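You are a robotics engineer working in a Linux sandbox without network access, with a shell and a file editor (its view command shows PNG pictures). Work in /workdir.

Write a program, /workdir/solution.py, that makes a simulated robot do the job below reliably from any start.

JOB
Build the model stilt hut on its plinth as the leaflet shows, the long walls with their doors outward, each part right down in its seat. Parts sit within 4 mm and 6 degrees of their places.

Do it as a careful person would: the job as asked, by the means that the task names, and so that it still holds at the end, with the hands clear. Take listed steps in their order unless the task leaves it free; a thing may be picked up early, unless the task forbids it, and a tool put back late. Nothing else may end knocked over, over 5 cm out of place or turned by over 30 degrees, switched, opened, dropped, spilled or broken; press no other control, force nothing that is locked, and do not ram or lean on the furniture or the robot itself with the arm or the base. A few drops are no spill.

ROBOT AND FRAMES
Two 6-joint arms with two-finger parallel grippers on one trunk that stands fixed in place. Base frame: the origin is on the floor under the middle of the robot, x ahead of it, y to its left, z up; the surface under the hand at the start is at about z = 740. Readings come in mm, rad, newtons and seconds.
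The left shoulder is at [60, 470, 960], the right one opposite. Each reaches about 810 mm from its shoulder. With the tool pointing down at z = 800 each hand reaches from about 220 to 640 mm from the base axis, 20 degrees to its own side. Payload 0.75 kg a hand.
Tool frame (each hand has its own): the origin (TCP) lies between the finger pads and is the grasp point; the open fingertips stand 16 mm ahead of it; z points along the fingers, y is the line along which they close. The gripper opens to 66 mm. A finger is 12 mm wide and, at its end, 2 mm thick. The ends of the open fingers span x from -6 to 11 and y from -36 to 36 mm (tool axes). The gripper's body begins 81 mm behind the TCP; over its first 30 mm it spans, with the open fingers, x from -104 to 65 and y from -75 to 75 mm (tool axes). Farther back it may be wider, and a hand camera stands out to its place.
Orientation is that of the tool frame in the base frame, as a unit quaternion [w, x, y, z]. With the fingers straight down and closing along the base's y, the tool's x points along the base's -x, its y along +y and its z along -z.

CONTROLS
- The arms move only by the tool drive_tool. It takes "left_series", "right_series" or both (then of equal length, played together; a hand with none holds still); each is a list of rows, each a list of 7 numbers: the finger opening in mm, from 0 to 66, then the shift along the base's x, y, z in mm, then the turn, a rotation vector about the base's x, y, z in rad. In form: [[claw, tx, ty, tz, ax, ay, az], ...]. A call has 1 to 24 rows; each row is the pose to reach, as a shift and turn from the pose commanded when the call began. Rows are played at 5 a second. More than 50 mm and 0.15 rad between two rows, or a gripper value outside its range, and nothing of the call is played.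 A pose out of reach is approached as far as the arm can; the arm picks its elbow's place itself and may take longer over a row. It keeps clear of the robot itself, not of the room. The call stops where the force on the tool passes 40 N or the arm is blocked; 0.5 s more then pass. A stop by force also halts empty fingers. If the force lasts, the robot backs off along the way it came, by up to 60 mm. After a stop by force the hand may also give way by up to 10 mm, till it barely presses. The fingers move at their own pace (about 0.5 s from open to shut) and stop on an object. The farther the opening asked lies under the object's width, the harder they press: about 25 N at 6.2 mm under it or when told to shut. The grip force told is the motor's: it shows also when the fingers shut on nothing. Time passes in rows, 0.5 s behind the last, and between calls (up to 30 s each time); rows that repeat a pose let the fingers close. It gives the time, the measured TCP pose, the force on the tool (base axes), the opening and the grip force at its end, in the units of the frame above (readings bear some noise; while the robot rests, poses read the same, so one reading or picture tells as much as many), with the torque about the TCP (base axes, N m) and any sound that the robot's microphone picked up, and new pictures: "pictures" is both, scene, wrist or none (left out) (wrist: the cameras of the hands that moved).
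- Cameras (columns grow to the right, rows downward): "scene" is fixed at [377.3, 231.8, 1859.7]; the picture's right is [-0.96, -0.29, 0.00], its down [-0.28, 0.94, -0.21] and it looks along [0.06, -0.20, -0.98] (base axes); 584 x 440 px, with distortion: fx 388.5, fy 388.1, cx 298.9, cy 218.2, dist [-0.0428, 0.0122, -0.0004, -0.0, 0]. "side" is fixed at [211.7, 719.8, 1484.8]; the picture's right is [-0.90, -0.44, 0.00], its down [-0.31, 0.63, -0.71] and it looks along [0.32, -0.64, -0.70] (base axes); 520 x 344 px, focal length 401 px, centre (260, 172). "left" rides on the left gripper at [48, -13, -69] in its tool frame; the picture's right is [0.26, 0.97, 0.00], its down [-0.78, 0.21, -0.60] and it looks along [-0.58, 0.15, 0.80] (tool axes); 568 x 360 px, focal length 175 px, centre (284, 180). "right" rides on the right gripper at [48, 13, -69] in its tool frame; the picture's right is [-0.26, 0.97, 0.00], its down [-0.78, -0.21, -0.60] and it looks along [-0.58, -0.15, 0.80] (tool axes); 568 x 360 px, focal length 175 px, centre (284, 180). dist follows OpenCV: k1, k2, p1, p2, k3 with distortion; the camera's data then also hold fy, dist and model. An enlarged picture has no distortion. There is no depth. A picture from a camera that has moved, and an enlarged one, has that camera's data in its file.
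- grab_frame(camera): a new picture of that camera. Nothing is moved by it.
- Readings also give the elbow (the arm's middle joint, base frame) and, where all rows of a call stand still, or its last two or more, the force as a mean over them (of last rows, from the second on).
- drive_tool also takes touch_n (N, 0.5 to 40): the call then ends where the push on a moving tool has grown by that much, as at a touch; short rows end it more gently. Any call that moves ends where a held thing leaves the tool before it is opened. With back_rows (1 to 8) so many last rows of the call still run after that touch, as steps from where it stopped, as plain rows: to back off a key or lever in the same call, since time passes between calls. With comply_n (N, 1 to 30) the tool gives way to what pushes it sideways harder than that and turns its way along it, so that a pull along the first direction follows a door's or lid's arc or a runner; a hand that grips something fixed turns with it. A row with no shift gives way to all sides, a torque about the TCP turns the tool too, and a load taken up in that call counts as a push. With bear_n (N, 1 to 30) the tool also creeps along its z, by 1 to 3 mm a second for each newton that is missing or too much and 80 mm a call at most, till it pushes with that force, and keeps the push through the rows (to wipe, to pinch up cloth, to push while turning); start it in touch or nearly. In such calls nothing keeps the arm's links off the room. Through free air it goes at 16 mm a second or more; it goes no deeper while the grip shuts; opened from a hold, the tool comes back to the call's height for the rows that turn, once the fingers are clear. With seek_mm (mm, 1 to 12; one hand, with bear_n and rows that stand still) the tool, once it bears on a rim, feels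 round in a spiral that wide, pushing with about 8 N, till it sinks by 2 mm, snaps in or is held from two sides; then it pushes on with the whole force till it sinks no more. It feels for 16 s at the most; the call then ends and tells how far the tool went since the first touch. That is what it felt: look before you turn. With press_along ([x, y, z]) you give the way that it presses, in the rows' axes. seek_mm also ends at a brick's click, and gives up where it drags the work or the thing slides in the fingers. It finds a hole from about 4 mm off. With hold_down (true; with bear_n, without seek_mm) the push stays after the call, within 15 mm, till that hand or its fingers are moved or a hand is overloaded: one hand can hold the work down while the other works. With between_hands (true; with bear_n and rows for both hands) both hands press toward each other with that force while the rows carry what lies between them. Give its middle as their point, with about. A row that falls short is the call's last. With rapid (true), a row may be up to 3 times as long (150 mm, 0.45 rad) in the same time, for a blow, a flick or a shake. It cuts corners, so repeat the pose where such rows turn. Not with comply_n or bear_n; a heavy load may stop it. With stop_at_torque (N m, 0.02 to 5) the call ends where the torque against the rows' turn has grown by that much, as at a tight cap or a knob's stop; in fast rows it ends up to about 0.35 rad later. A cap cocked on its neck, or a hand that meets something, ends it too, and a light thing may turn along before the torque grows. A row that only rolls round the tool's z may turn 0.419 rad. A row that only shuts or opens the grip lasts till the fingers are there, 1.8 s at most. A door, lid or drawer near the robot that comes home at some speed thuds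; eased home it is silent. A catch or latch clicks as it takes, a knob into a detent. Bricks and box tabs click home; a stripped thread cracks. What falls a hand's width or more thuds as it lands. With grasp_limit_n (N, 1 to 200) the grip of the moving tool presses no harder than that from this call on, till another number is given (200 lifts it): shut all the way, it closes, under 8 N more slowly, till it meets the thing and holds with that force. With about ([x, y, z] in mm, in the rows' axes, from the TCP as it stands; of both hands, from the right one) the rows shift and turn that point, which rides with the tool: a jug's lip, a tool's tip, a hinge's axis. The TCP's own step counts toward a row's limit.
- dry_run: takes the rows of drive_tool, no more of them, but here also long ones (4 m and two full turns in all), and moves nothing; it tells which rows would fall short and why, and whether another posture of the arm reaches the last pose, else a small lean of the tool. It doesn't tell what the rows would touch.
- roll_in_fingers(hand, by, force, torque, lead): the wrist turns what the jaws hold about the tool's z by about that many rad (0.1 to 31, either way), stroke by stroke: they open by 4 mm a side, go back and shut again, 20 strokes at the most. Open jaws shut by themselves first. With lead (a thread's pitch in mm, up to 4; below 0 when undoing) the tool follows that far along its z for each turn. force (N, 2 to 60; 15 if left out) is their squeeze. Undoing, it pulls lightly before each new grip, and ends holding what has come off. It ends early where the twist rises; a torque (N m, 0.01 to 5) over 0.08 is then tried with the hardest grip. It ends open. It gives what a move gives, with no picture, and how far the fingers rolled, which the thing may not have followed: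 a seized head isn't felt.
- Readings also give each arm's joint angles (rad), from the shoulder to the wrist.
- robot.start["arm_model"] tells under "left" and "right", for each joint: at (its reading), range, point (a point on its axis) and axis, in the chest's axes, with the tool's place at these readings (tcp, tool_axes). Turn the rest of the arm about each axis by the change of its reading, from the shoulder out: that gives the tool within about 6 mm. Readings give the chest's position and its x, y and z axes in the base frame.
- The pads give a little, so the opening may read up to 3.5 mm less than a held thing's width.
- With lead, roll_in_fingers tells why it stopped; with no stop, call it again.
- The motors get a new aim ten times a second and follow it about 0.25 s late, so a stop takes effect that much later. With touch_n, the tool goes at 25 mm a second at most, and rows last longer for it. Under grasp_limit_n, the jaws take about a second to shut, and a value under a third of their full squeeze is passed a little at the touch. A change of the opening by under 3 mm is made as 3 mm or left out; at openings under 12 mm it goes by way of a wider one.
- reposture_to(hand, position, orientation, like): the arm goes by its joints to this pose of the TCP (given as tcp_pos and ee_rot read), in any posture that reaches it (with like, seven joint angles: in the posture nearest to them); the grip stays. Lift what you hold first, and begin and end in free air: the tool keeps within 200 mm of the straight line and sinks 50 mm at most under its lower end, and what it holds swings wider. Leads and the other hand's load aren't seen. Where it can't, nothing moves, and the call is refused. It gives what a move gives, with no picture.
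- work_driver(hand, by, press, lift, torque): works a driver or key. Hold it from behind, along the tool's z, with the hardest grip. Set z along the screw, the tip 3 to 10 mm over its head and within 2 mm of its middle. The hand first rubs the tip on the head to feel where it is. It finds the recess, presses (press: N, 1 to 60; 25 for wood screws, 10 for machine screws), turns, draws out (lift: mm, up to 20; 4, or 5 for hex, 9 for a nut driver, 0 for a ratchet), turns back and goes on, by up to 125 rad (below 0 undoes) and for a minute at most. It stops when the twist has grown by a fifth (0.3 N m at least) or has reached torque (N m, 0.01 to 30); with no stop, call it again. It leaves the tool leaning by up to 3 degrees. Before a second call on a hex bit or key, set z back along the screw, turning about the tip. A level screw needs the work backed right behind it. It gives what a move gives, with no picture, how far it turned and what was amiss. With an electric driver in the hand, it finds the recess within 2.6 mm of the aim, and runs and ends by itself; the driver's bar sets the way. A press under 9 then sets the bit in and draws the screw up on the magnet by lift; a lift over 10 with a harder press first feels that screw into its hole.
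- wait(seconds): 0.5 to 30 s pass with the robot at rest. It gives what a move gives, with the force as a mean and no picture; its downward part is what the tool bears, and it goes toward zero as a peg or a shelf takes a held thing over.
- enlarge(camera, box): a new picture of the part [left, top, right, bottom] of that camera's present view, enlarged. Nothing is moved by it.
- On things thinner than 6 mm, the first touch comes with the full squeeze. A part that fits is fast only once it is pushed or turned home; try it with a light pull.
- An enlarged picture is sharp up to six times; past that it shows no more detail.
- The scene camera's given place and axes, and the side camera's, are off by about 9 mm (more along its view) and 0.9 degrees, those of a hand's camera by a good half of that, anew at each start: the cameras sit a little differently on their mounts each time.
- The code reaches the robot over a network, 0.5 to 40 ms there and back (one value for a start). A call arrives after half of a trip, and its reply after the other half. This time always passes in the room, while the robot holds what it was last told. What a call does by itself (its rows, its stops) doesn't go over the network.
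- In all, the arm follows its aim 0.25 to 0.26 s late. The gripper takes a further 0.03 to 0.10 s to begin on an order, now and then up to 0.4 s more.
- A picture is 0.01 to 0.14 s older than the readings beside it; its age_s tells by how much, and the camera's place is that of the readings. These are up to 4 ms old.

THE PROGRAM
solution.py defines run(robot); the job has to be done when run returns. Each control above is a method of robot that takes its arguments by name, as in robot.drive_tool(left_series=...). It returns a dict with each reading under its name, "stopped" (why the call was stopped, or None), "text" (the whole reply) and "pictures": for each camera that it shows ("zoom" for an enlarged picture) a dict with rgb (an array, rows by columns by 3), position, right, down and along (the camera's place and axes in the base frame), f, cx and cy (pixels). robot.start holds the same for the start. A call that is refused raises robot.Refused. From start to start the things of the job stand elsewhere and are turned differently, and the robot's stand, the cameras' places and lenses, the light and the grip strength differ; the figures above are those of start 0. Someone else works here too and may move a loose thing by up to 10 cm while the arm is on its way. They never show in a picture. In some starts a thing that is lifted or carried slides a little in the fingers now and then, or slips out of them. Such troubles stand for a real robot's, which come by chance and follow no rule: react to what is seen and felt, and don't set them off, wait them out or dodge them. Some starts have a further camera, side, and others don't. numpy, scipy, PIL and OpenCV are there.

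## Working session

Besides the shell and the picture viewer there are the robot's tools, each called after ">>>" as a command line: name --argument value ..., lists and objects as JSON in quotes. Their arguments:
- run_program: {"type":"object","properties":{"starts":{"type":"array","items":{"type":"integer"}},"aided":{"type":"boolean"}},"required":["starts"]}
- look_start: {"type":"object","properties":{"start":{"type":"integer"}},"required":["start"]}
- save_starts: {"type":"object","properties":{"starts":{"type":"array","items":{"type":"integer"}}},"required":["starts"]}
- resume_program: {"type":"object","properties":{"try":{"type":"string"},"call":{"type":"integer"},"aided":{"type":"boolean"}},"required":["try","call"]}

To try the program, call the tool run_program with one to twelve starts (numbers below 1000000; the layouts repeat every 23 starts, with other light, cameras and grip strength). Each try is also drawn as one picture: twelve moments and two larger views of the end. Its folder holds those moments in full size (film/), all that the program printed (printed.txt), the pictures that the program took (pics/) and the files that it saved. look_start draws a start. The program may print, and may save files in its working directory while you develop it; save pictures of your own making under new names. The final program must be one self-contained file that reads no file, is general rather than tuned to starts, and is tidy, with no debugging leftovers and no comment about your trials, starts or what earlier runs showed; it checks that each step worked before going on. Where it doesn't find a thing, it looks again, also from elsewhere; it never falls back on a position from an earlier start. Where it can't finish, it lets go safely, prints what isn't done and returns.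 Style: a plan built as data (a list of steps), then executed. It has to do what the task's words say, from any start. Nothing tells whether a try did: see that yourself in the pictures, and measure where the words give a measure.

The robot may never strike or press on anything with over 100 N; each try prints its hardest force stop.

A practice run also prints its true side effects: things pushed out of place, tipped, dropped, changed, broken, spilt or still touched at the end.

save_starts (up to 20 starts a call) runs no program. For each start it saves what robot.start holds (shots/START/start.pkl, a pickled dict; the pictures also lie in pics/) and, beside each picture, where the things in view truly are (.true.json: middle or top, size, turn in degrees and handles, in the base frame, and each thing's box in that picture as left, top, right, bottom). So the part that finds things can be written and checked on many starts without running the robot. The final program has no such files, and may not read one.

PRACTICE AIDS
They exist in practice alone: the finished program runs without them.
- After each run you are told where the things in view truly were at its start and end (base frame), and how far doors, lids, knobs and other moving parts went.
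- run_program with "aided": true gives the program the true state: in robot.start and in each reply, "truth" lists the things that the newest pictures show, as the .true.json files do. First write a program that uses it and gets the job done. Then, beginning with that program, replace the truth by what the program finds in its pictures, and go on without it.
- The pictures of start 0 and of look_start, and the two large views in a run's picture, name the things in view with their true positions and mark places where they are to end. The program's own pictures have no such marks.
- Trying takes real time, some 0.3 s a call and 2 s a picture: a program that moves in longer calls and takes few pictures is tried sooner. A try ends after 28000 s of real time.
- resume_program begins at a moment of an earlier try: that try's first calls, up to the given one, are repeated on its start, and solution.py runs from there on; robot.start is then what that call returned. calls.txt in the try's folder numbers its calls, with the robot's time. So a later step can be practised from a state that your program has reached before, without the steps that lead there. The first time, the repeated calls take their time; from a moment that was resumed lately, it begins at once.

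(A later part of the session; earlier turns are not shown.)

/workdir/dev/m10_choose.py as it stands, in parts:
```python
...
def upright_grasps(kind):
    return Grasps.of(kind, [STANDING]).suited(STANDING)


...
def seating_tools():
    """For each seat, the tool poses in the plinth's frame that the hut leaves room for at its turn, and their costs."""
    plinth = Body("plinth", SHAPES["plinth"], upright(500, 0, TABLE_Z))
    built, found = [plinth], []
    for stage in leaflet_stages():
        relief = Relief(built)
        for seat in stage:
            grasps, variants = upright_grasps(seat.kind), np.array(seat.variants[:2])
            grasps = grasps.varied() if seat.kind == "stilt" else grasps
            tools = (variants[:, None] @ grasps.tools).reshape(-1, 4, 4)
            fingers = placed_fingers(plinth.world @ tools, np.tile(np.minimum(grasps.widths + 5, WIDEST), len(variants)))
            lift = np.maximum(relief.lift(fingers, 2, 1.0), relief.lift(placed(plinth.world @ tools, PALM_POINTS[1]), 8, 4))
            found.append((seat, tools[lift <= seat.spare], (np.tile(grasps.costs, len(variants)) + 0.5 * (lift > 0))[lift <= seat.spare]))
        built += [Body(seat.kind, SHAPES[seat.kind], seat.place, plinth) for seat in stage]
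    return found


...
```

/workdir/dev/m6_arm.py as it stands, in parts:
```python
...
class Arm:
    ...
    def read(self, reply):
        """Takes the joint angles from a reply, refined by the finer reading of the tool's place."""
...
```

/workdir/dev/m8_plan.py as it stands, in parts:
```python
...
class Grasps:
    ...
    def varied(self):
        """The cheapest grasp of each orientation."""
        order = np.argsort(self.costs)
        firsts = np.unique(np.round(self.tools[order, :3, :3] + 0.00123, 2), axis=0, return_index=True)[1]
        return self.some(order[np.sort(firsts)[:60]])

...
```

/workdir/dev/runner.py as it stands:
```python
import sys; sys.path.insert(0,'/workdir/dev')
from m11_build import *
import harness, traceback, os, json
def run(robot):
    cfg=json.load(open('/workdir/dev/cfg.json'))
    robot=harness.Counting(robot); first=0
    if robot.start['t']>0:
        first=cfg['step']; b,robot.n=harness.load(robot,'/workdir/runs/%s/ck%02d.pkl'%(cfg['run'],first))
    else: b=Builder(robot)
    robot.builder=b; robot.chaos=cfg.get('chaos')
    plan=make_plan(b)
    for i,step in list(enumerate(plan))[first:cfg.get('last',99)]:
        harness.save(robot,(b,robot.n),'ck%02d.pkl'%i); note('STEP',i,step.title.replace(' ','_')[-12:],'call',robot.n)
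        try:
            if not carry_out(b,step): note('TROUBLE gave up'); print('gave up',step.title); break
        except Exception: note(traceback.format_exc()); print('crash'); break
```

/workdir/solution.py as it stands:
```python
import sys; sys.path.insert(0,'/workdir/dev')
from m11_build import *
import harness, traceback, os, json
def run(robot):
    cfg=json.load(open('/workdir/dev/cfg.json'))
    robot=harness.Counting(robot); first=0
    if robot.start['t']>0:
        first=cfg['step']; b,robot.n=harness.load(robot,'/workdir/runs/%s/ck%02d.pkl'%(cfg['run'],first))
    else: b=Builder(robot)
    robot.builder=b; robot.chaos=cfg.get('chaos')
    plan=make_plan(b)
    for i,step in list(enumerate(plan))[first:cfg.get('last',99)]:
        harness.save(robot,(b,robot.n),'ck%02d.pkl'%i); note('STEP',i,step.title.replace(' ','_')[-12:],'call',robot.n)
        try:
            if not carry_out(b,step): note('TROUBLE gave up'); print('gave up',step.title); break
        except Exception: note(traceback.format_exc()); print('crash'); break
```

```bash
cd /workdir && python3 - <<'E'
import re
p='dev/m10_choose.py'; s=open(p).read()
s=s.replace('''            grasps, variants = upright_grasps(seat.kind), np.array(seat.variants[:2])
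            grasps = grasps.varied() if seat.kind == "stilt" else grasps
''','''            grasps, variants = upright_grasps(seat.kind), np.array(seat.variants[::1 if len(seat.variants) < 3 else 24])
''')
s=s.replace("np.array(seat.variants[::1 if len(seat.variants) < 3 else 24])","np.array(seat.variants[:1 if seat.kind == \"stilt\" else 2])")
open(p,'w').write(s)
E
cat dev/t28.py; cat dev/brief.sh; time python3 dev/t28.py 2 9 2>&1 | tail -60
```

```text
"offline: plan all carries on a layout"
import sys; sys.path.insert(0,'/workdir/dev')
from t22 import *
from m11_build import *
import m11_build
TRUE=[(528,5,0),(474,-74,0),(572,59,0),(469,-38,0),(522,50,0),(531,44,0),(541,-27,0),(492,90,0),(542,-121,0),(577,-20,0),(546,-51,0),(507,-75,0),(540,-84,0),(548,-25,0),(478,-70,0),(485,-102,0),(419,25,0),(477,76,0),(458,73,0),(546,-133,0),(484,24,0),(577,30,0),(581,-11,0)]
def world(n):
    s,shot=load(n); b=Builder(s.robot); s=b.site; tab,cam,th=pickle.load(open('v/lay%d.pkl'%n,'rb')); s.table.local=tab; s.things=[Body(k,SHAPES[k],m) for k,m in th]
    x,y,yaw=TRUE[n-23]; P=s.plinth.world; D=upright(x,y,740,yaw_of(P))@inverse(P)
    for t in s.things+[s.table]: t.local=D@t.local
    for t in s.named('stilt'): t.attach(s.named('rack')[0])
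    for k in KIT:
        while s.lacking(k):
            part=Body(k,SHAPES[k],STANDING); pl=b.planner.free_places(part,STANDING); want=(400,400 if k=='flag' else -450)
            part.local=pl[np.linalg.norm(pl[:,:2,3]-want,axis=1).argmin()]; s.things.append(part)
    return b
def plan_all(b):
    P=b.site.plinth; out=[]; m11_build.note=lambda *a:None
    def make(c):
        out.append('%s%s%s%.0f'%(c.part.name[:2],'' if c.seat else '^' if c.place[2,3]>760 else '>',c.hand.name[0].upper(),c.cost)+('' if np.allclose(c.grasp,c.entry) else '/'))
        c.part.local=c.place; c.part.parent=P if c.seat else None
        if c.seat: c.seat.part=c.part
    def drag(h):
        O=b.origin; P.local=dragged(P.world,*h.place); b.hauled=inverse(O)@P.world; out.append('HAUL%s%.1f(%d,%d,%d)'%(h.hand.name[0].upper(),h.cost,*(gap_between(b.origin,P.world)*[1,1,1,57,57,57])[[0,1,5]]))
    b.make,b.drag,b.follow_up=make,drag,lambda:None
    for step in make_plan(b)[4:-2]:
        t=time.time()
        for k in range(12):
            try:
                if step.act(*step.arguments): break
            except Trouble as e:
                out.append('!!'+str(e)[-22:])
                if k>1: return ' '.join(out)
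        if 'seat' not in step.title: out.append('|%d'%(time.time()-t))
    return ' '.join(out)
def one(n):
    b=world(n); P=b.site.plinth; t=time.time(); head='%d (%d,%d,%d) '%(n-23,*P.world[:2,3],yaw_of(P.world)/DEG); out=plan_all(b)
    return head+'t%.0f '%(time.time()-t)+out
if __name__=='__main__':
    ns=[int(a)+23 for a in sys.argv[1:]] or range(23,46)
    with mp.Pool(2) as p:
        for r in p.imap(one,ns): print(r,flush=True)
#!/bin/bash
# brief.sh rundir [first step] [last step] : short view of the log
grep -E "^==|^STEP|rests|seated|pressed|Error|TROUBLE|line [0-9]+|^!|refuted|gone" $1/log.txt | sed -E 's/ at \[[^]]*\]//; s/ guides \[\]//; s/ lift 0.0//; s/\[ +/[/g; s/ +\]/]/g; s/\| t:.*//' | cut -c1-150 | awk -v a=${2:-0} -v b=${3:-99} '/^STEP/{s=$2; if(s>=a&&s<=b) printf "\n%s c%s",$2,$NF;next} s>=a&&s<=b {gsub(/ +/," "); printf " |%s",$0} END{print ""}'
2 (572,58,-90) t43 fl>L4 HAULL2.2(-39,14,0) |10 ro>R5 |16 stL2 stL1 stL1 stL1 beL2 beL5 deL3 deL5 wa>R6 waL3 wa>R5 waL2 en>R7 enL3 en>R6 enL1 raR4 ra>R7 raL2 roL2 ro>R6 roL2 stL1 boR2 flL0 |0
9 (576,-20,-90) t42 bo>R4 be>R4 HAULR3.5(-40,-3,-3) |16 de>L6 |12 stL3 stR2 stL1 stL2 beL2 beR2 deR4 deL6 waR4 waR2 enR6 enR3 ra>R7 raL3 raR2 roR3 roR3 stL2 boR1 flL1 |0
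real	0m44.112s
user	1m20.541s
sys	0m2.896s
```

```bash
cd /workdir && cat dev/m4_*.py dev/m5_*.py dev/harness.py dev/tracing.py
```

```text
from m2_solid import *
# ---------------------------------------------------------------- fitting shapes to pictures

DARK_LEVEL = 20.0
PALETTE = np.array(list(COLOURS.values()), float)


class Shot:
    """A picture without distortion and the frame of the camera that took it."""

    def __init__(self, picture, frame):
        self.frame, self.rgb = frame, picture["rgb"]
        self.f, self.centre = picture["f"], np.array([picture["cx"], picture["cy"]]) - 0.5
        self.size = np.array(self.rgb.shape[1::-1])
        self.slopes = {}

    def pixels(self, points):
        """Pixels of points given in the camera's own axes."""
        return self.centre + self.f * points[..., :2] / np.maximum(points[..., 2:], 1e-3)

    def project(self, points):
        return self.pixels(apply(inverse(self.frame.world), points))

    def rays(self, pixels):
        return np.c_[(pixels - self.centre) / self.f, np.ones(len(pixels))]

    def on_level(self, pixels, z):
        camera = self.frame.world
        rays = self.rays(np.atleast_2d(pixels)) @ camera[:3, :3].T
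        return camera[:3, 3] + rays * ((z - camera[2, 3]) / rays[:, 2])[:, None]

    def holds(self, pixels, margin=0.0):
        return ((pixels >= margin) & (pixels <= self.size - 1 - margin)).all(-1)

    def slope(self, blur):
        """The change of tone along the columns and along the rows, and the brightness."""
        if blur not in self.slopes:
            soft = cv2.GaussianBlur(self.rgb.astype(np.float32), (0, 0), blur) + DARK_LEVEL
            gain = (1.2 + 2.0 * blur) / 8
            self.slopes[blur] = [cv2.Sobel(soft, -1, dx, 1 - dx, scale=gain) / soft for dx in (1, 0)]
            self.slopes[blur].append(cv2.cvtColor(soft, cv2.COLOR_RGB2GRAY))
        return self.slopes[blur]


def look_up(image, pixels):
    grid = pixels.astype(np.float32)
    return cv2.remap(image, grid[..., 0], grid[..., 1], cv2.INTER_LINEAR, borderMode=cv2.BORDER_CONSTANT)


class Hits:
    """What the rays through some pixels meet first."""

    def __init__(self, shot, bodies, pixels):
        count, camera = len(pixels), shot.frame.world
        rays = shot.rays(pixels)
        heading = unit(rays)
        self.depth, self.normal = np.full(count, np.inf), np.zeros((count, 3))
        self.body, self.solid, self.material = (np.full(count, UNKNOWN) for _ in range(3))
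        self.round, self.drawn = np.zeros(count, bool), np.ones(count, bool)
        for b, body in enumerate(bodies):
            world = body.world
            eye = inverse(world) @ camera
            near = self.toward(heading @ eye[:3, :3].T, eye[:3, 3], body.shape)
            if not len(near):
                continue
            local = rays[near] @ eye[:3, :3].T
            local_heading = unit(local)
            for s, solid in enumerate(body.shape.solids):
                some = self.toward(local_heading, eye[:3, 3], solid)
                if not len(some):
                    continue
                rate = local[some] @ solid.normals.T
                at = (solid.offsets - solid.normals @ eye[:3, 3]) / np.where(abs(rate) < 1e-12, 1e-12, rate)
                entries = np.where(rate < 0, at, -np.inf)
                face, entry = entries.argmax(1), entries.max(1)
                hit = (entry > 0) & (entry < np.where(rate >= 0, at, np.inf).min(1)) & (entry < self.depth[near[some]])
                rows = near[some[hit]]
                self.depth[rows], self.body[rows], self.solid[rows] = entry[hit], b, s
                self.material[rows], self.round[rows], self.drawn[rows] = solid.material, solid.round, bool(solid.edges)
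                self.normal[rows] = solid.normals[face[hit]] @ world[:3, :3].T
        light = 0.63 + 0.37 * self.normal[:, 2]
        self.tone = np.log(PALETTE[self.material] * light[:, None] + DARK_LEVEL)

    @staticmethod
    def toward(heading, eye, thing):
        way = thing.middle - eye
        clear = way @ way - thing.radius ** 2
        return np.flatnonzero(heading @ way > math.sqrt(clear)) if clear > 0 else np.arange(len(heading))


class Outline:
    """Points on the visible edges of some bodies, with the change of tone expected across each."""

    def __init__(self, shot, bodies, others=(), spacing=4.0):
        self.shot, self.bodies = shot, list(bodies)
        camera = shot.frame.world
        columns = [self.sample(b, body, camera, spacing) for b, body in enumerate(self.bodies) if body.shape.drawn]
        body, solid, piece, along, local, seen, across = (np.concatenate(c) for c in zip(*columns))
        pixel, count = shot.pixels(seen), len(body)
        hits = Hits(shot, self.bodies + [o for o in others if o not in self.bodies],
                    np.vstack([pixel - 1.5 * across, pixel + 1.5 * across]))
        a, b = slice(0, count), slice(count, None)
        slack = 0.6 + 8 * seen[:, 2] / shot.f
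        own = [(hits.body[i] == body) & (hits.solid[i] == solid) for i in (a, b)]
        hidden = [~mine & (hits.depth[i] < seen[:, 2] - slack) for mine, i in zip(own, (a, b))]
        alike = hits.material[a] == hits.material[b]
        flush = ((hits.normal[a] * hits.normal[b]).sum(1) > 0.9) & alike
        keep = (own[0] | own[1]) & ~hidden[0] & ~hidden[1] & ~flush & hits.drawn[a] & hits.drawn[b]
        known = (hits.material[a] != UNKNOWN) & (hits.material[b] != UNKNOWN)
        change = hits.tone[b] - hits.tone[a]
        colour = np.log(PALETTE[hits.material[b]] / PALETTE[hits.material[a]])
        contrast = np.maximum(3 * np.linalg.norm(colour - colour.mean(1, keepdims=True), axis=1),
                              np.minimum(np.linalg.norm(change, axis=1), np.linalg.norm(colour, axis=1)))
        signed = known & ~alike & (contrast > 0.7)
        keep &= ~(known & (np.maximum(PALETTE[hits.material[a], 0], PALETTE[hits.material[b], 0]) < 80) & (hits.body[a] != hits.body[b]))
        self.body, self.piece, self.along, self.local = body[keep], piece[keep], along[keep], local[keep]
        self.seen, self.pixel, self.across = seen[keep], pixel[keep], across[keep]
        self.change, self.signed = change[keep], signed[keep]
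        self.weight = np.where(signed, 1.0, np.where(alike, 0.4, 0.6))[keep]

    def sample(self, index, body, camera, spacing):
        shape, shot = body.shape, self.shot
        view = inverse(camera) @ body.world
        way = inverse(view)[:3, 3] - shape.start
        left, right = (way * shape.left).sum(1) > 0, (way * shape.right).sum(1) > 0
        pieces = np.flatnonzero(np.where(shape.soft, left != right, left | right))
        first, last = apply(view, shape.start[pieces]), apply(view, shape.start[pieces] + shape.step[pieces])
        p, q = shot.pixels(first), shot.pixels(last)
        inside = (first[:, 2] > 8) & (last[:, 2] > 8) & (shot.holds(p) | shot.holds(q))
        pieces, run = pieces[inside], (q - p)[inside]
        length = np.linalg.norm(run, axis=1)
        ends = np.cumsum(length)
        marks = np.arange(spacing / 2, ends[-1] if len(ends) else 0, spacing)
        which = np.searchsorted(ends, marks)
        along = 1 - (ends[which] - marks) / length[which]
        piece = pieces[which]
        local = shape.start[piece] + along[:, None] * shape.step[piece]
        seen = apply(view, local)
        across = unit(run[which])[:, ::-1] * (1, -1)
        keep = shot.holds(shot.pixels(seen), 3)
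        return [c[keep] for c in (np.full(len(piece), index), shape.owner[piece], piece, along, local, seen, across)]

    def motion(self, free):
        """How each point moves in the picture with the twists of the free frames: points x 2 x twists."""
        camera, count = self.shot.frame.world, len(self.body)
        x, y, z = self.seen.T
        lens = self.shot.f / z[:, None, None] * np.stack([np.c_[np.ones(count), np.zeros(count), -x / z],
                                                          np.c_[np.zeros(count), np.ones(count), -y / z]], 1)
        out = np.zeros((count, 2, 6 * len(free)))
        for i, frame in enumerate(free):
            sign = np.array([int(b.rides_on(frame)) - int(self.shot.frame.rides_on(frame)) for b in self.bodies])
            rows = np.flatnonzero(sign[self.body])
            if len(rows):
                view = inverse(frame.world) @ camera
                shift = sign[self.body[rows], None, None] * lens[rows] @ view[:3, :3].T
                out[rows, :, 6 * i:6 * i + 3] = shift
                out[rows, :, 6 * i + 3:6 * i + 6] = np.cross(apply(view, self.seen[rows])[:, None], shift)
        return out

    def response(self, pixels, blur, rows=slice(None)):
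        """How much the picture at these pixels (points x tries x 2) looks like each point's edge."""
        by_column, by_row, _ = self.shot.slope(blur)
        across = self.across[rows, None].astype(np.float32)
        step = look_up(by_column, pixels), look_up(by_row, pixels)
        change = step[0] * across[..., :1] + step[1] * across[..., 1:]
        askew = step[0] * across[..., 1:] - step[1] * across[..., :1]
        size2 = np.einsum("ijk,ijk->ij", change, change) + 1e-9
        size = np.sqrt(size2) * (size2 / (size2 + np.einsum("ijk,ijk->ij", askew, askew))) ** 2
        stress = lambda c: c - 0.6 * c.mean(-1, keepdims=True)
        stressed = stress(change)
        match = np.einsum("ijk,ik->ij", stressed, unit(stress(self.change[rows])).astype(np.float32))
        match /= np.sqrt(np.einsum("ijk,ijk->ij", stressed, stressed)) + 1e-9
        return size * np.where(self.signed[rows, None], np.clip(0.35 + 0.75 * match, 0, 1) ** 2, 1.0)

    def find_edges(self, reach):
        """Notes the likeliest edges across each point, within reach pixels."""
        offsets = np.arange(-reach - 1, reach + 2, dtype=float)
        self.offset, self.strength = np.zeros((len(self.body), 3)), np.zeros((len(self.body), 3))
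        if not len(self.body):
            return
        pixels = self.pixel[:, None] + offsets[:, None] * self.across[:, None]
        relative = self.response(pixels, 0.9)
        step = relative * look_up(self.shot.slope(0.9)[2], pixels)
        before, at, after = step[:, :-2], step[:, 1:-1], step[:, 2:]
        peaks = np.where((at > before) & (at >= after), relative[:, 1:-1], 0)
        best = np.argsort(-peaks, axis=1)[:, :3]
        before, at, after, peaks = (np.take_along_axis(v, best, 1) for v in (before, at, after, peaks))
        between = 0.5 * (after - before) / (2 * at - before - after + 1e-9)
        self.offset = offsets[1:-1][best] + np.clip(between, -0.5, 0.5)
        self.strength = saturate(peaks) * np.sqrt(peaks / (peaks[:, :1] + 1e-9))


def saturate(response):
    return response ** 2 / (response ** 2 + 0.1 ** 2)


class Fit:
    """Moves the free frames (frame: covariance of its present pose) till the bodies' edges lie on the pictures'."""

    NOISE = 2.5

    def __init__(self, views, free, others=(), spacing=4.0):
        self.views, self.others, self.spacing = views, list(others), spacing
        self.free = list(free)
        self.origin = [f.local.copy() for f in self.free]
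        self.prior = np.zeros((6 * len(free),) * 2)
        for i, frame in enumerate(self.free):
            self.prior[6 * i:6 * i + 6, 6 * i:6 * i + 6] = np.linalg.inv(free[frame])
        self.information, self.outlines = self.prior, []

    def moved(self):
        return np.concatenate([twist_between(o, f.local) for o, f in zip(self.origin, self.free)] + [[]])

    def move(self, twists):
        for frame, twist in zip(self.free, twists.reshape(-1, 6)):
            frame.local = frame.local @ nudge(twist)

    def trace(self, spacing):
        outlines = [Outline(shot, bodies, self.others, spacing) for shot, bodies in self.views]
        return [o for o in outlines if len(o.body)]

    def search(self, blurs=(6.0, 3.0), tries=700, points=260):
        """Tries many poses drawn from the prior, drawing nearer to the best ones."""
        random = np.random.default_rng(0)
        outlines = self.trace(2 * self.spacing)
        total = sum(len(o.body) for o in outlines)
        if total < 10:
            return self
        rows = [np.flatnonzero(random.random(len(o.body)) < points * o.weight / (0.7 * total)) for o in outlines]
        sets = [(o, r, o.motion(self.free)[r]) for o, r in zip(outlines, rows) if len(r)]
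        root, moved = np.linalg.cholesky(np.linalg.inv(self.prior)), self.moved()
        mean, cover = np.linalg.solve(root, moved), np.eye(len(root))
        for blur in np.repeat(blurs, 3):
            draws = random.multivariate_normal(mean, cover, tries, method="cholesky")
            draws[0] = mean
            twists = draws @ root.T - moved
            score = -0.002 * points * np.square(draws).sum(1)
            for o, r, motion in sets:
                pixels = o.pixel[r, None] + (motion @ twists.T).transpose(0, 2, 1)
                response = o.response(pixels, float(blur), r)
                score += o.weight[r] @ (response / (response + 0.25))
            best = draws[np.argsort(-score)[:tries // 20]]
            mean, cover = best[:tries // 100].mean(0), 0.85 * np.cov(best.T) + 0.15 * cover
        self.move(root @ mean - moved)
        return self

    def settle(self, reaches=(10, 4)):
        """Pulls the edges onto the nearest like edges of the pictures, ever more choosily."""
        for reach in reaches:
            self.outlines = self.trace(self.spacing)
            if not self.outlines:
                break
            for o in self.outlines:
                o.find_edges(reach)
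            slope = np.vstack([np.einsum("ij,ijk->ik", o.across, o.motion(self.free)) for o in self.outlines])
            offset, strength, weight = (np.concatenate([getattr(o, a) for o in self.outlines])
                                        for a in ("offset", "strength", "weight"))
            moved, twists = self.moved(), np.zeros(slope.shape[1])
            for width in np.geomspace(max(reach / 2, 1.0), max(reach / 8, 0.9), 9):
                error = offset - (slope @ twists)[:, None]
                belief = strength * np.exp(-0.5 * (error / width) ** 2)
                belief *= (weight / (belief.sum(1) + 0.15) / self.NOISE ** 2)[:, None]
                self.information = self.prior + slope.T @ (slope * belief.sum(1)[:, None])
                twists = np.linalg.solve(self.information, slope.T @ (belief * offset).sum(1) - self.prior @ moved)
            self.move(twists)
            error = offset - (slope @ twists)[:, None]
            found = np.minimum(1, 1.25 * (strength * np.exp(-0.5 * (error / 1.3) ** 2)).max(1))
            for o, part in zip(self.outlines, np.split(found, np.cumsum([len(o.body) for o in self.outlines]))):
                o.found = part
        return self

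    def support(self, *bodies):
        """The share of these bodies' edges that the pictures show, and the number of points behind it."""
        found = total = 0.0
        for o in self.outlines:
            weight = o.weight ** 2 * np.array([b in bodies for b in o.bodies])[o.body]
            found, total = found + weight @ o.found, total + weight.sum()
        return found / (total + 1e-9), total

    def covariance(self, frame):
        i = 6 * self.free.index(frame)
        return np.linalg.inv(self.information)[i:i + 6, i:i + 6]

    def evidence(self, frame, floor):
        """The pose of a free frame and its covariance as the pictures alone give them, no surer than the floor."""
        i = 6 * self.free.index(frame)
        both, prior = np.linalg.inv(self.covariance(frame)), self.prior[i:i + 6, i:i + 6]
        covariance = np.linalg.inv(both - 0.999 * prior)
        return frame.local @ nudge(covariance @ prior @ self.moved()[i:i + 6] * 0.999), covariance + floor
from m3_kit import *
from m4_vision import *
# ---------------------------------------------------------------- finding things in a picture


def camera_pose(picture):
    axes = np.array([picture["right"], picture["down"], picture["along"]]).T
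    return pose(picture["position"], Rotation.from_matrix(axes).as_matrix())


def stitch(whole, tiles):
    """One large picture from enlarged parts of a view, all as bright as the whole view."""
    f = max(tile["f"] for tile in tiles)
    spans = [(np.array([[0, 0], t["rgb"].shape[1::-1]]) - (t["cx"], t["cy"])) * f / t["f"] for t in tiles]
    low, high = np.floor(np.min(spans, (0, 1))), np.ceil(np.max(spans, (0, 1)))
    size = tuple(int(n) for n in high - low)

    def lay(picture, layer):
        scale = f / picture["f"]
        shift = -low - 0.5 - scale * (np.array([picture["cx"], picture["cy"]]) - 0.5)
        return cv2.warpAffine(layer, np.c_[scale * np.eye(2), shift], size, flags=cv2.INTER_CUBIC)

    guide = lay(whole, whole["rgb"])
    rgb, best = guide.copy(), np.zeros(size[::-1], np.uint8)
    for tile in tiles:
        rows, columns = np.indices(tile["rgb"].shape[:2])
        depth = np.minimum(np.minimum(rows, rows[::-1]), np.minimum(columns, columns[:, ::-1]))
        laid, inner = lay(tile, tile["rgb"]), lay(tile, np.clip(depth - 2, 0, 255).astype(np.uint8))
        fair = (inner > 0) & (guide[..., 1] > 40)
        gain = np.median(guide[fair][::7] / (laid[fair][::7] + 0.5), axis=0) if fair.any() else 1.0
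        rgb[inner > best] = np.clip(laid[inner > best] * gain, 0, 255)
        best = np.maximum(best, inner)
    return dict(rgb=rgb, f=f, cx=-low[0], cy=-low[1])


def tint_of(colour):
    """Redness, blueness and brightness, as logarithms."""
    log = np.log(np.asarray(colour, np.float32) + DARK_LEVEL)
    return np.stack([log[..., 0] - log[..., 1], log[..., 2] - log[..., 1], log[..., 1]], -1)


def misfit(gap, width, shade, shine):
    """The squared size of a difference of tints, where so much shade and shine cost nothing."""
    too_far = np.maximum(0, np.maximum(gap[..., 2] - shine, -gap[..., 2] - shade))
    return (gap[..., 0] ** 2 + gap[..., 1] ** 2) / width ** 2 + (too_far / 0.06) ** 2


class Tints:
    """How much each pixel of a shot looks like each material, from -1 to 1, judged against the table's colour."""

    def __init__(self, shot, distance):
        self.shot, self.distance, self.maps = shot, distance, {}
        self.step = max(1, round(1.6 * shot.f / distance))
        tint = tint_of(cv2.resize(shot.rgb, None, fx=1 / self.step, fy=1 / self.step, interpolation=cv2.INTER_AREA))
        spots = shot.project([(x, y, TABLE_Z) for x in range(320, 800, 10) for y in range(-520, 520, 10)])
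        cells = self.cells(spots[shot.holds(spots, 4)], tint.shape)
        v, u = np.indices(tint.shape[:2], np.float32) / tint.shape[1] - 0.4
        terms = np.stack([np.ones_like(u), u, v, u * u, u * v, v * v], -1)
        samples, at, trend = tint[cells], terms[cells], np.zeros((6, 3))
        greyish = (abs(samples[:, :2] - tint_of(PALETTE[0])[:2]).max(1) < 0.13) & (samples[:, 2] > 4.3)
        level = np.median(samples[greyish], axis=0) if greyish.any() else tint_of(PALETTE[0])
        for width in (0.05, 0.035, 0.025, 0.02):
            weight = np.exp(-0.5 * np.square((samples - level - at @ trend) / (width, width, 4 * width)).sum(1))[:, None]
            trend = np.linalg.solve(at.T @ (weight * at) + 0.1 * np.eye(6), at.T @ (weight * (samples - level)))
        self.tint = tint - level - terms @ trend.astype(np.float32)
        self.unlike_table = misfit(self.tint, 0.025, 0.6, 0.05)
        self.open = np.ones(tint.shape[:2], np.float32)
        self.maps[MATERIALS.index("white")] = self.whiteness()

    def cells(self, pixels, shape):
        cells = np.rint((pixels + 0.5) / self.step - 0.5).astype(int)
        return np.clip(cells[..., 1], 0, shape[0] - 1), np.clip(cells[..., 0], 0, shape[1] - 1)

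    def whiteness(self):
        """White is brighter than the table or, in the shade, warmer than the table's shadows."""
        red, blue, bright = self.tint.transpose(2, 0, 1)
        apart = (red - blue + np.where(bright > 0, 0.6, 0.14) * bright - 0.04) / 0.035
        plain = np.minimum((0.3 - (red - blue) - 0.3 * np.maximum(bright, 0)) / 0.05, (0.12 - abs(red + blue + 0.02)) / 0.04)
        return np.clip(np.minimum(np.maximum(apart, -0.6), np.minimum(plain, (bright + 0.9) / 0.2)), -1, 1)

    def likeness(self, material):
        if material not in self.maps:
            own = tint_of(PALETTE[material]) - tint_of(PALETTE[0])
            unlike = misfit(self.tint - own, 0.05 + 0.2 * norm(own[:2]), 0.75, 0.2 if PALETTE[material, 1] > 100 else 0.4)
            self.maps[material] = np.clip(np.minimum(1.2 - unlike / 4, (self.unlike_table - unlike - 1) / 3), -1, 1)
        return self.maps[material]

    def cover(self, bodies, table):
        """Leaves out the pixels that these bodies account for, and trusts those off the table by half."""
        shown, eye = np.zeros(self.open.shape, np.uint8), inverse(self.shot.frame.world)
        solids = [(apply(body.world, solid.corners), solid.material) for body in bodies for solid in body.shape.solids]
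        for corners, material in sorted(solids, key=lambda item: item[0][:, 2].max()):
            corners = apply(eye, corners)
            if corners[:, 2].min() > 5:
                cells = np.rint((self.shot.pixels(corners) + 0.5) / self.step - 0.5).astype(np.int32)
                cv2.fillConvexPoly(shown, cv2.convexHull(cells), material)
        pixels = (np.indices(shown.shape)[::-1].reshape(2, -1).T + 0.5) * self.step - 0.5
        ground = apply(inverse(table.world), self.shot.on_level(pixels, TABLE_Z))
        self.open[:] = np.where((abs(ground) < table.shape.high + 5).all(1), 1, 0.5).reshape(shown.shape)
        for material in np.unique(shown[shown > 0]):
            there = shown == material
            zone = cv2.dilate(there.astype(np.uint8), np.ones((3, 3))) > 0
            usual = np.median(self.tint[there], axis=0)
            width = max(0.04, 2.5 * np.median(np.linalg.norm((self.tint[there] - usual)[:, :2], axis=1)))
            novel = np.clip(misfit(self.tint[zone] - usual, width, 0.8, 0.45) / 3 - 1, 0, 1)
            self.open[zone] = np.minimum(self.open[zone], novel * (MATERIALS[material] not in ("paper", "black")))

    def read(self, materials, pixels):
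        """Likeness at pixels (tries x points x 2) to the material of each point; 0 where nothing can be told."""
        rows, columns = self.cells(pixels, self.tint.shape)
        out = np.zeros(rows.shape, np.float32)
        for material in np.unique(materials):
            some = materials == material
            out[:, some] = self.likeness(material)[rows[:, some], columns[:, some]]
        return out * self.open[rows, columns] * self.shot.holds(pixels)

    def table_pose(self):
        """The pose of the table top, from the near side of the largest patch of its colour."""
        bare = cv2.morphologyEx((self.unlike_table < 3).astype(np.uint8), cv2.MORPH_OPEN, np.ones((3, 3)))
        _, labels, stats, _ = cv2.connectedComponentsWithStats(bare, connectivity=4)
        rows, columns = np.nonzero(labels == 1 + stats[1:, cv2.CC_STAT_AREA].argmax())
        points = self.shot.on_level((np.c_[columns, rows] + 0.5) * self.step - 0.5, TABLE_Z)
        yaw = (cv2.minAreaRect(points[:, :2].astype(np.float32))[2] * DEG + math.pi / 4) % (math.pi / 2) - math.pi / 4

        def rim(axis, outermost):
            flat = points @ rot_z(yaw)
            strips = flat[:, 1 - axis] // 40
            return np.array([strip[outermost(strip[:, axis])] for strip in (flat[strips == s] for s in np.unique(strips))])

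        near = rim(0, np.argmin)
        runs = near[len(near) // 3:] - near[:-(len(near) // 3)]
        yaw -= np.median(np.arctan2(runs[:, 0], runs[:, 1]))
        middle = np.mean([np.median(rim(1, outermost)[:, 1]) for outermost in (np.argmin, np.argmax)])
        return upright(0, 0, TABLE_Z, yaw) @ pose((np.median(rim(0, np.argmin)[:, 0]) + SHAPES["table"].high[0], middle, 0))


class Stamp:
    """The pixels that a body covers in a shot and those just round it, with their materials."""

    def __init__(self, shot, body, others=(), count=500):
        self.anchor = shot.project(apply(body.world, body.shape.core))
        corners = shot.project(apply(body.world, body.shape.corners))
        low, high = corners.min(0), corners.max(0)
        pitch = math.sqrt(cv2.contourArea(cv2.convexHull(corners.astype(np.float32))) / count * 2.5) + 1e-3
        pitch = max(pitch, (high - low).max() / 60)
        grid = np.stack(np.meshgrid(*(np.arange(a - 2.2 * pitch, b + 2.2 * pitch, pitch) for a, b in zip(low, high))), -1)
        pixels = grid.reshape(-1, 2)
        alone = Hits(shot, [body], pixels)
        hits = Hits(shot, [body] + [o for o in others if o is not body], pixels) if others else alone
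        inside = (hits.body == 0) & (shot.holds(pixels) if others else True)
        self.in_view = inside.sum() / ((alone.body == 0).sum() + 1e-9)
        self.materials = hits.material[inside]
        counts = np.bincount(self.materials, minlength=1)
        self.main, self.weights = counts.argmax(), 1 / np.sqrt(counts[self.materials] + 0.1 * counts.max())
        round_it = cv2.dilate(inside.reshape(grid.shape[:2]).astype(np.uint8), np.ones((3, 3))).ravel() > 0
        self.inner, self.outer = pixels[inside] - self.anchor, pixels[round_it & (hits.material <= 0)] - self.anchor

    def scores(self, tints, anchors):
        """How well the colours fit with the body's middle at these pixels."""
        inner = tints.read(self.materials, anchors[:, None] + self.inner)
        outer = tints.read(np.full(len(self.outer), self.main), anchors[:, None] + self.outer)
        return inner @ self.weights / (self.weights.sum() + 1e-9) - np.maximum(outer, 0).sum(1) / (len(self.outer) + 1e-9)


def likely_poses(tints, kind, rests, spots, count):
    """The poses whose colours fit best, of a thing in any of these resting poses over any of these points."""
    shot, shape, found = tints.shot, SHAPES[kind], []
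    promise = cv2.dilate(cv2.blur(tints.likeness(shape.solids[0].material) * tints.open, (3, 3)), np.ones((11, 11)))
    for rest in rests:
        middle = apply(rest, shape.core)
        points = spots + (0, 0, middle[2] - TABLE_Z)
        anchors = shot.project(points)
        hopeful = (promise[tints.cells(anchors, promise.shape)] > 0.4) & shot.holds(anchors)
        points, anchors = points[hopeful], anchors[hopeful]
        blocks = np.unique(points // (tints.distance / 8.5), axis=0, return_inverse=True)[1].ravel()
        turns = int(np.clip(1.25 * np.linalg.norm((apply(rest, shape.corners) - middle)[:, :2], axis=1).max(), 16, 48)) // 4 * 4
        needed = turns // 2 if kind in TWOFOLD and rest[2, 2] > 0.99 else turns
        for block, turn in itertools.product(np.unique(blocks), range(needed)):
            rows = np.flatnonzero(blocks == block)
            centred = upright(0, 0, 0, 2 * math.pi * turn / turns) @ shifted(rest, -middle)
            stamp = Stamp(shot, Body(kind, shape, shifted(centred, points[rows].mean(0))), count=250)
            scores = stamp.scores(tints, anchors[rows])
            found += [(scores[i], shifted(centred, points[rows[i]])) for i in np.argsort(-scores)[:12] if scores[i] > 0.1]
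    found.sort(key=lambda item: -item[0])
    kept = []
    for score, place in found:
        rivals = [other for other in kept if norm(apply(other, shape.core) - apply(place, shape.core)) < 0.4 * shape.radius]
        if len(rivals) < 4 and all(norm(other[:3, :3] - place[:3, :3]) > 0.7 for other in rivals):
            kept.append(place)
            if len(kept) == count:
                break
    return kept
"dev runner with checkpoints"
import pickle, glob, os, traceback, time, json
import m3_kit, tracing
class P(pickle.Pickler):
    def persistent_id(s,o):
        if o is s.robot: return 'robot'
        for k,v in m3_kit.SHAPES.items():
            if o is v: return 'shape:'+k
class U(pickle.Unpickler):
    def persistent_load(s,i): return s.robot if i=='robot' else m3_kit.SHAPES[i[6:]]
def save(robot,obj,name):
    with open(name,'wb') as f: p=P(f); p.robot=robot; p.dump(obj)
def load(robot,name):
    with open(name,'rb') as f: u=U(f); u.robot=robot; return u.load()
class Counting:
    "wraps the robot, counts calls"
    def __init__(s,robot,n=0): s._r=robot; s.n=n; s.start=robot.start; s.Refused=robot.Refused; s.truth=robot.start.get('truth')
    def __getattr__(s,k):
        f=getattr(s._r,k)
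        def g(**a):
            s.n+=1; r=f(**a); s.truth=r.get('truth',s.truth)
            if r.get('stopped') or 'sound' in r.get('text','') or 'heard' in r.get('text',''): tracing.note('! call',s.n,k,repr(r.get('stopped')),'|',r['text'][:330].replace('\n',' / '))
            return r
        return g
import numpy as np, cv2, os, time
np.set_printoptions(suppress=True,precision=2,linewidth=200)
_out=None; count=[0]; T0=time.time(); quiet=[False]
def note(*a):
    global _out
    if quiet[0]: print(*a); return
    if _out is None: _out=open('log.txt','w')
    print(*[round(float(x),2) if isinstance(x,(float,np.floating)) else x for x in a],file=_out,flush=True)
def draw(o,k):
    im=cv2.resize(o.shot.rgb,None,fx=k,fy=k,interpolation=cv2.INTER_CUBIC).copy()
    for p,f,s in zip(o.pixel,getattr(o,'found',np.ones(len(o.body))),o.signed):
        c=((0,255,0) if s else (0,255,255)) if f>.5 else ((255,0,0) if s else (255,0,255)); q=(p+.5)*k-.5
        cv2.circle(im,(int(round(q[0]*8)),int(round(q[1]*8))),6,c,-1,shift=3)
    return im
def show(name,fit):
    os.makedirs('fits',exist_ok=True); count[0]+=1
    ims=[draw(o,1) for o in fit.outlines]
    if not ims: return
    h=max(i.shape[0] for i in ims); im=np.hstack([np.pad(i,((0,h-i.shape[0]),(0,0),(0,0))) for i in ims])
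    cv2.imwrite('fits/%03d_%s.jpg'%(count[0],name),im[...,::-1],[cv2.IMWRITE_JPEG_QUALITY,92]); note('  #%d %s t%d'%(count[0],name,time.time()-T0))
```

```bash
cd /workdir && echo '{}' > dev/cfg.json && cp dev/runner.py solution.py
```

```text
(no output)
```

>>> run_program --starts '[2,9]'

```text
start 2: the program ran to its end; ended at 2594 s after 1542 calls; force stops 0; side effects: none; picture: runs/034_start2/film.png
truly, at the start (base frame, mm): hut plinth middle [572.0, 59.0, 755.0], turned -90.0 degrees; dark stilt middle [389.0, 329.0, 782.0], turned -88.0 degrees; dark stilt middle [391.0, 283.0, 782.0], turned -88.0 degrees; dark stilt middle [392.0, 237.0, 782.0], turned -88.0 degrees; dark stilt middle [394.0, 191.0, 782.0], turned -88.0 degrees; dark beam middle [559.0, 208.0, 754.0], turned -85.0 degrees; deck board middle [771.0, 350.0, 747.0], turned 0.0 degrees; long wall middle [412.0, -161.0, 768.0], turned -110.0 degrees; white end wall middle [554.0, -108.0, 764.0], turned -13.0 degrees; roof half middle [466.0, -381.0, 762.0], turned 6.0 degrees; white railing middle [509.0, -253.0, 756.0], turned -125.0 degrees; dark beam middle [484.0, 310.0, 754.0], turned 43.0 degrees; deck board middle [552.0, 489.0, 747.0], turned 125.0 degrees; long wall middle [514.0, -170.0, 768.0], turned -5.0 degrees; white end wall middle [644.0, -187.0, 764.0], turned 30.0 degrees; roof half middle [730.0, -301.0, 762.0], turned 0.0 degrees
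truly, at the end (base frame, mm): hut plinth middle [539.0, 86.0, 755.0], turned -92.0 degrees; dark stilt middle [610.0, 130.0, 784.0], turned 0.0 degrees; dark stilt middle [523.0, 50.0, 784.0], turned 166.0 degrees; dark stilt middle [526.0, 134.0, 784.0], turned 178.0 degrees; dark stilt middle [607.0, 46.0, 784.0], turned -168.0 degrees; dark beam middle [568.0, 132.0, 826.0], turned 88.0 degrees; deck board middle [538.0, 91.0, 833.0], turned -92.0 degrees; long wall middle [703.0, 79.0, 769.0], turned 91.0 degrees; white end wall middle [554.0, -108.0, 764.0], turned -13.0 degrees; roof half middle [466.0, -381.0, 762.0], turned 6.0 degrees; white railing middle [509.0, -253.0, 756.0], turned -125.0 degrees; dark beam middle [565.0, 48.0, 826.0], turned 88.0 degrees; deck board middle [595.0, 88.0, 833.0], turned 88.0 degrees; long wall middle [540.0, 91.0, 862.0], turned -92.0 degrees; white end wall middle [644.0, -187.0, 764.0], turned 30.0 degrees; roof half middle [402.0, -227.0, 762.0], turned 43.0 degrees
seat part 10 (wall): the back long wall isn't right in its seat
seat part 10 (wall): no part can be brought to the place of the back long wall
seat part 10 (wall): no part can be brought to the place of the back long wall
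seat part 10 (wall): no part can be brought to the place of the back long wall
seat part 10 (wall): no part can be brought to the place of the back long wall
seat part 10 (wall): no part can be brought to the place of the back long wall
seat part 10 (wall): no part can be brought to the place of the back long wall
seat part 10 (wall): no part can be brought to the place of the back long wall
seat part 10 (wall): no part can be brought to the place of the back long wall
gave up seat part 10 (wall)

start 9: the program ran to its end; ended at 1317 s after 1341 calls; force stops 0; side effects: none; picture: runs/034_start9/film.png
truly, at the start (base frame, mm): hut plinth middle [578.0, -20.0, 755.0], turned -90.0 degrees; dark stilt middle [398.0, 255.0, 782.0], turned -97.0 degrees; dark stilt middle [393.0, 210.0, 782.0], turned -97.0 degrees; dark stilt middle [387.0, 164.0, 782.0], turned -97.0 degrees; dark stilt middle [381.0, 118.0, 782.0], turned -97.0 degrees; dark beam middle [402.0, -38.0, 754.0], turned -152.0 degrees; deck board middle [698.0, 241.0, 747.0], turned -168.0 degrees; long wall middle [404.0, -246.0, 768.0], turned -74.0 degrees; white end wall middle [673.0, -226.0, 764.0], turned -42.0 degrees; roof half middle [558.0, -402.0, 762.0], turned -144.0 degrees; white railing middle [455.0, -320.0, 756.0], turned -3.0 degrees; dark beam middle [523.0, 293.0, 754.0], turned 155.0 degrees; deck board middle [671.0, 400.0, 747.0], turned -35.0 degrees; long wall middle [507.0, -237.0, 768.0], turned -109.0 degrees; white end wall middle [576.0, -269.0, 764.0], turned -144.0 degrees; roof half middle [673.0, -363.0, 762.0], turned -5.0 degrees
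truly, at the end (base frame, mm): hut plinth middle [539.0, -24.0, 755.0], turned -94.0 degrees; dark stilt middle [611.0, 19.0, 784.0], turned -20.0 degrees; dark stilt middle [527.0, 24.0, 784.0], turned -16.0 degrees; dark beam middle [564.0, -63.0, 826.0], turned -94.0 degrees; deck board middle [596.0, -23.0, 833.0], turned 86.0 degrees; long wall middle [593.0, -22.0, 862.0], turned 86.0 degrees; white end wall middle [564.0, -62.0, 858.0], turned -93.0 degrees; roof half middle [569.0, 8.0, 906.0], turned -93.0 degrees; white railing middle [581.0, 195.0, 747.0], turned -93.0 degrees; dark beam middle [569.0, 21.0, 826.0], turned -94.0 degrees; deck board middle [538.0, -19.0, 833.0], turned -94.0 degrees; long wall middle [540.0, -19.0, 862.0], turned -94.0 degrees; white end wall middle [569.0, 22.0, 858.0], turned -93.0 degrees; roof half middle [565.0, -49.0, 906.0], turned 87.0 degrees; white railing middle [562.0, -100.0, 850.0], turned -94.0 degrees; white flag pole middle [465.0, 80.0, 802.0], turned 87.0 degrees
inspect the hut: the left railing isn't right in its seat
inspect the hut: no part can be brought to the place of the left railing
inspect the hut: no part can be brought to the place of the left railing
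inspect the hut: no part can be brought to the place of the left railing
inspect the hut: no part can be brought to the place of the left railing
inspect the hut: no part can be brought to the place of the left railing
inspect the hut: no part can be brought to the place of the left railing
inspect the hut: no part can be brought to the place of the left railing
inspect the hut: no part can be brought to the place of the left railing
gave up inspect the hut
```

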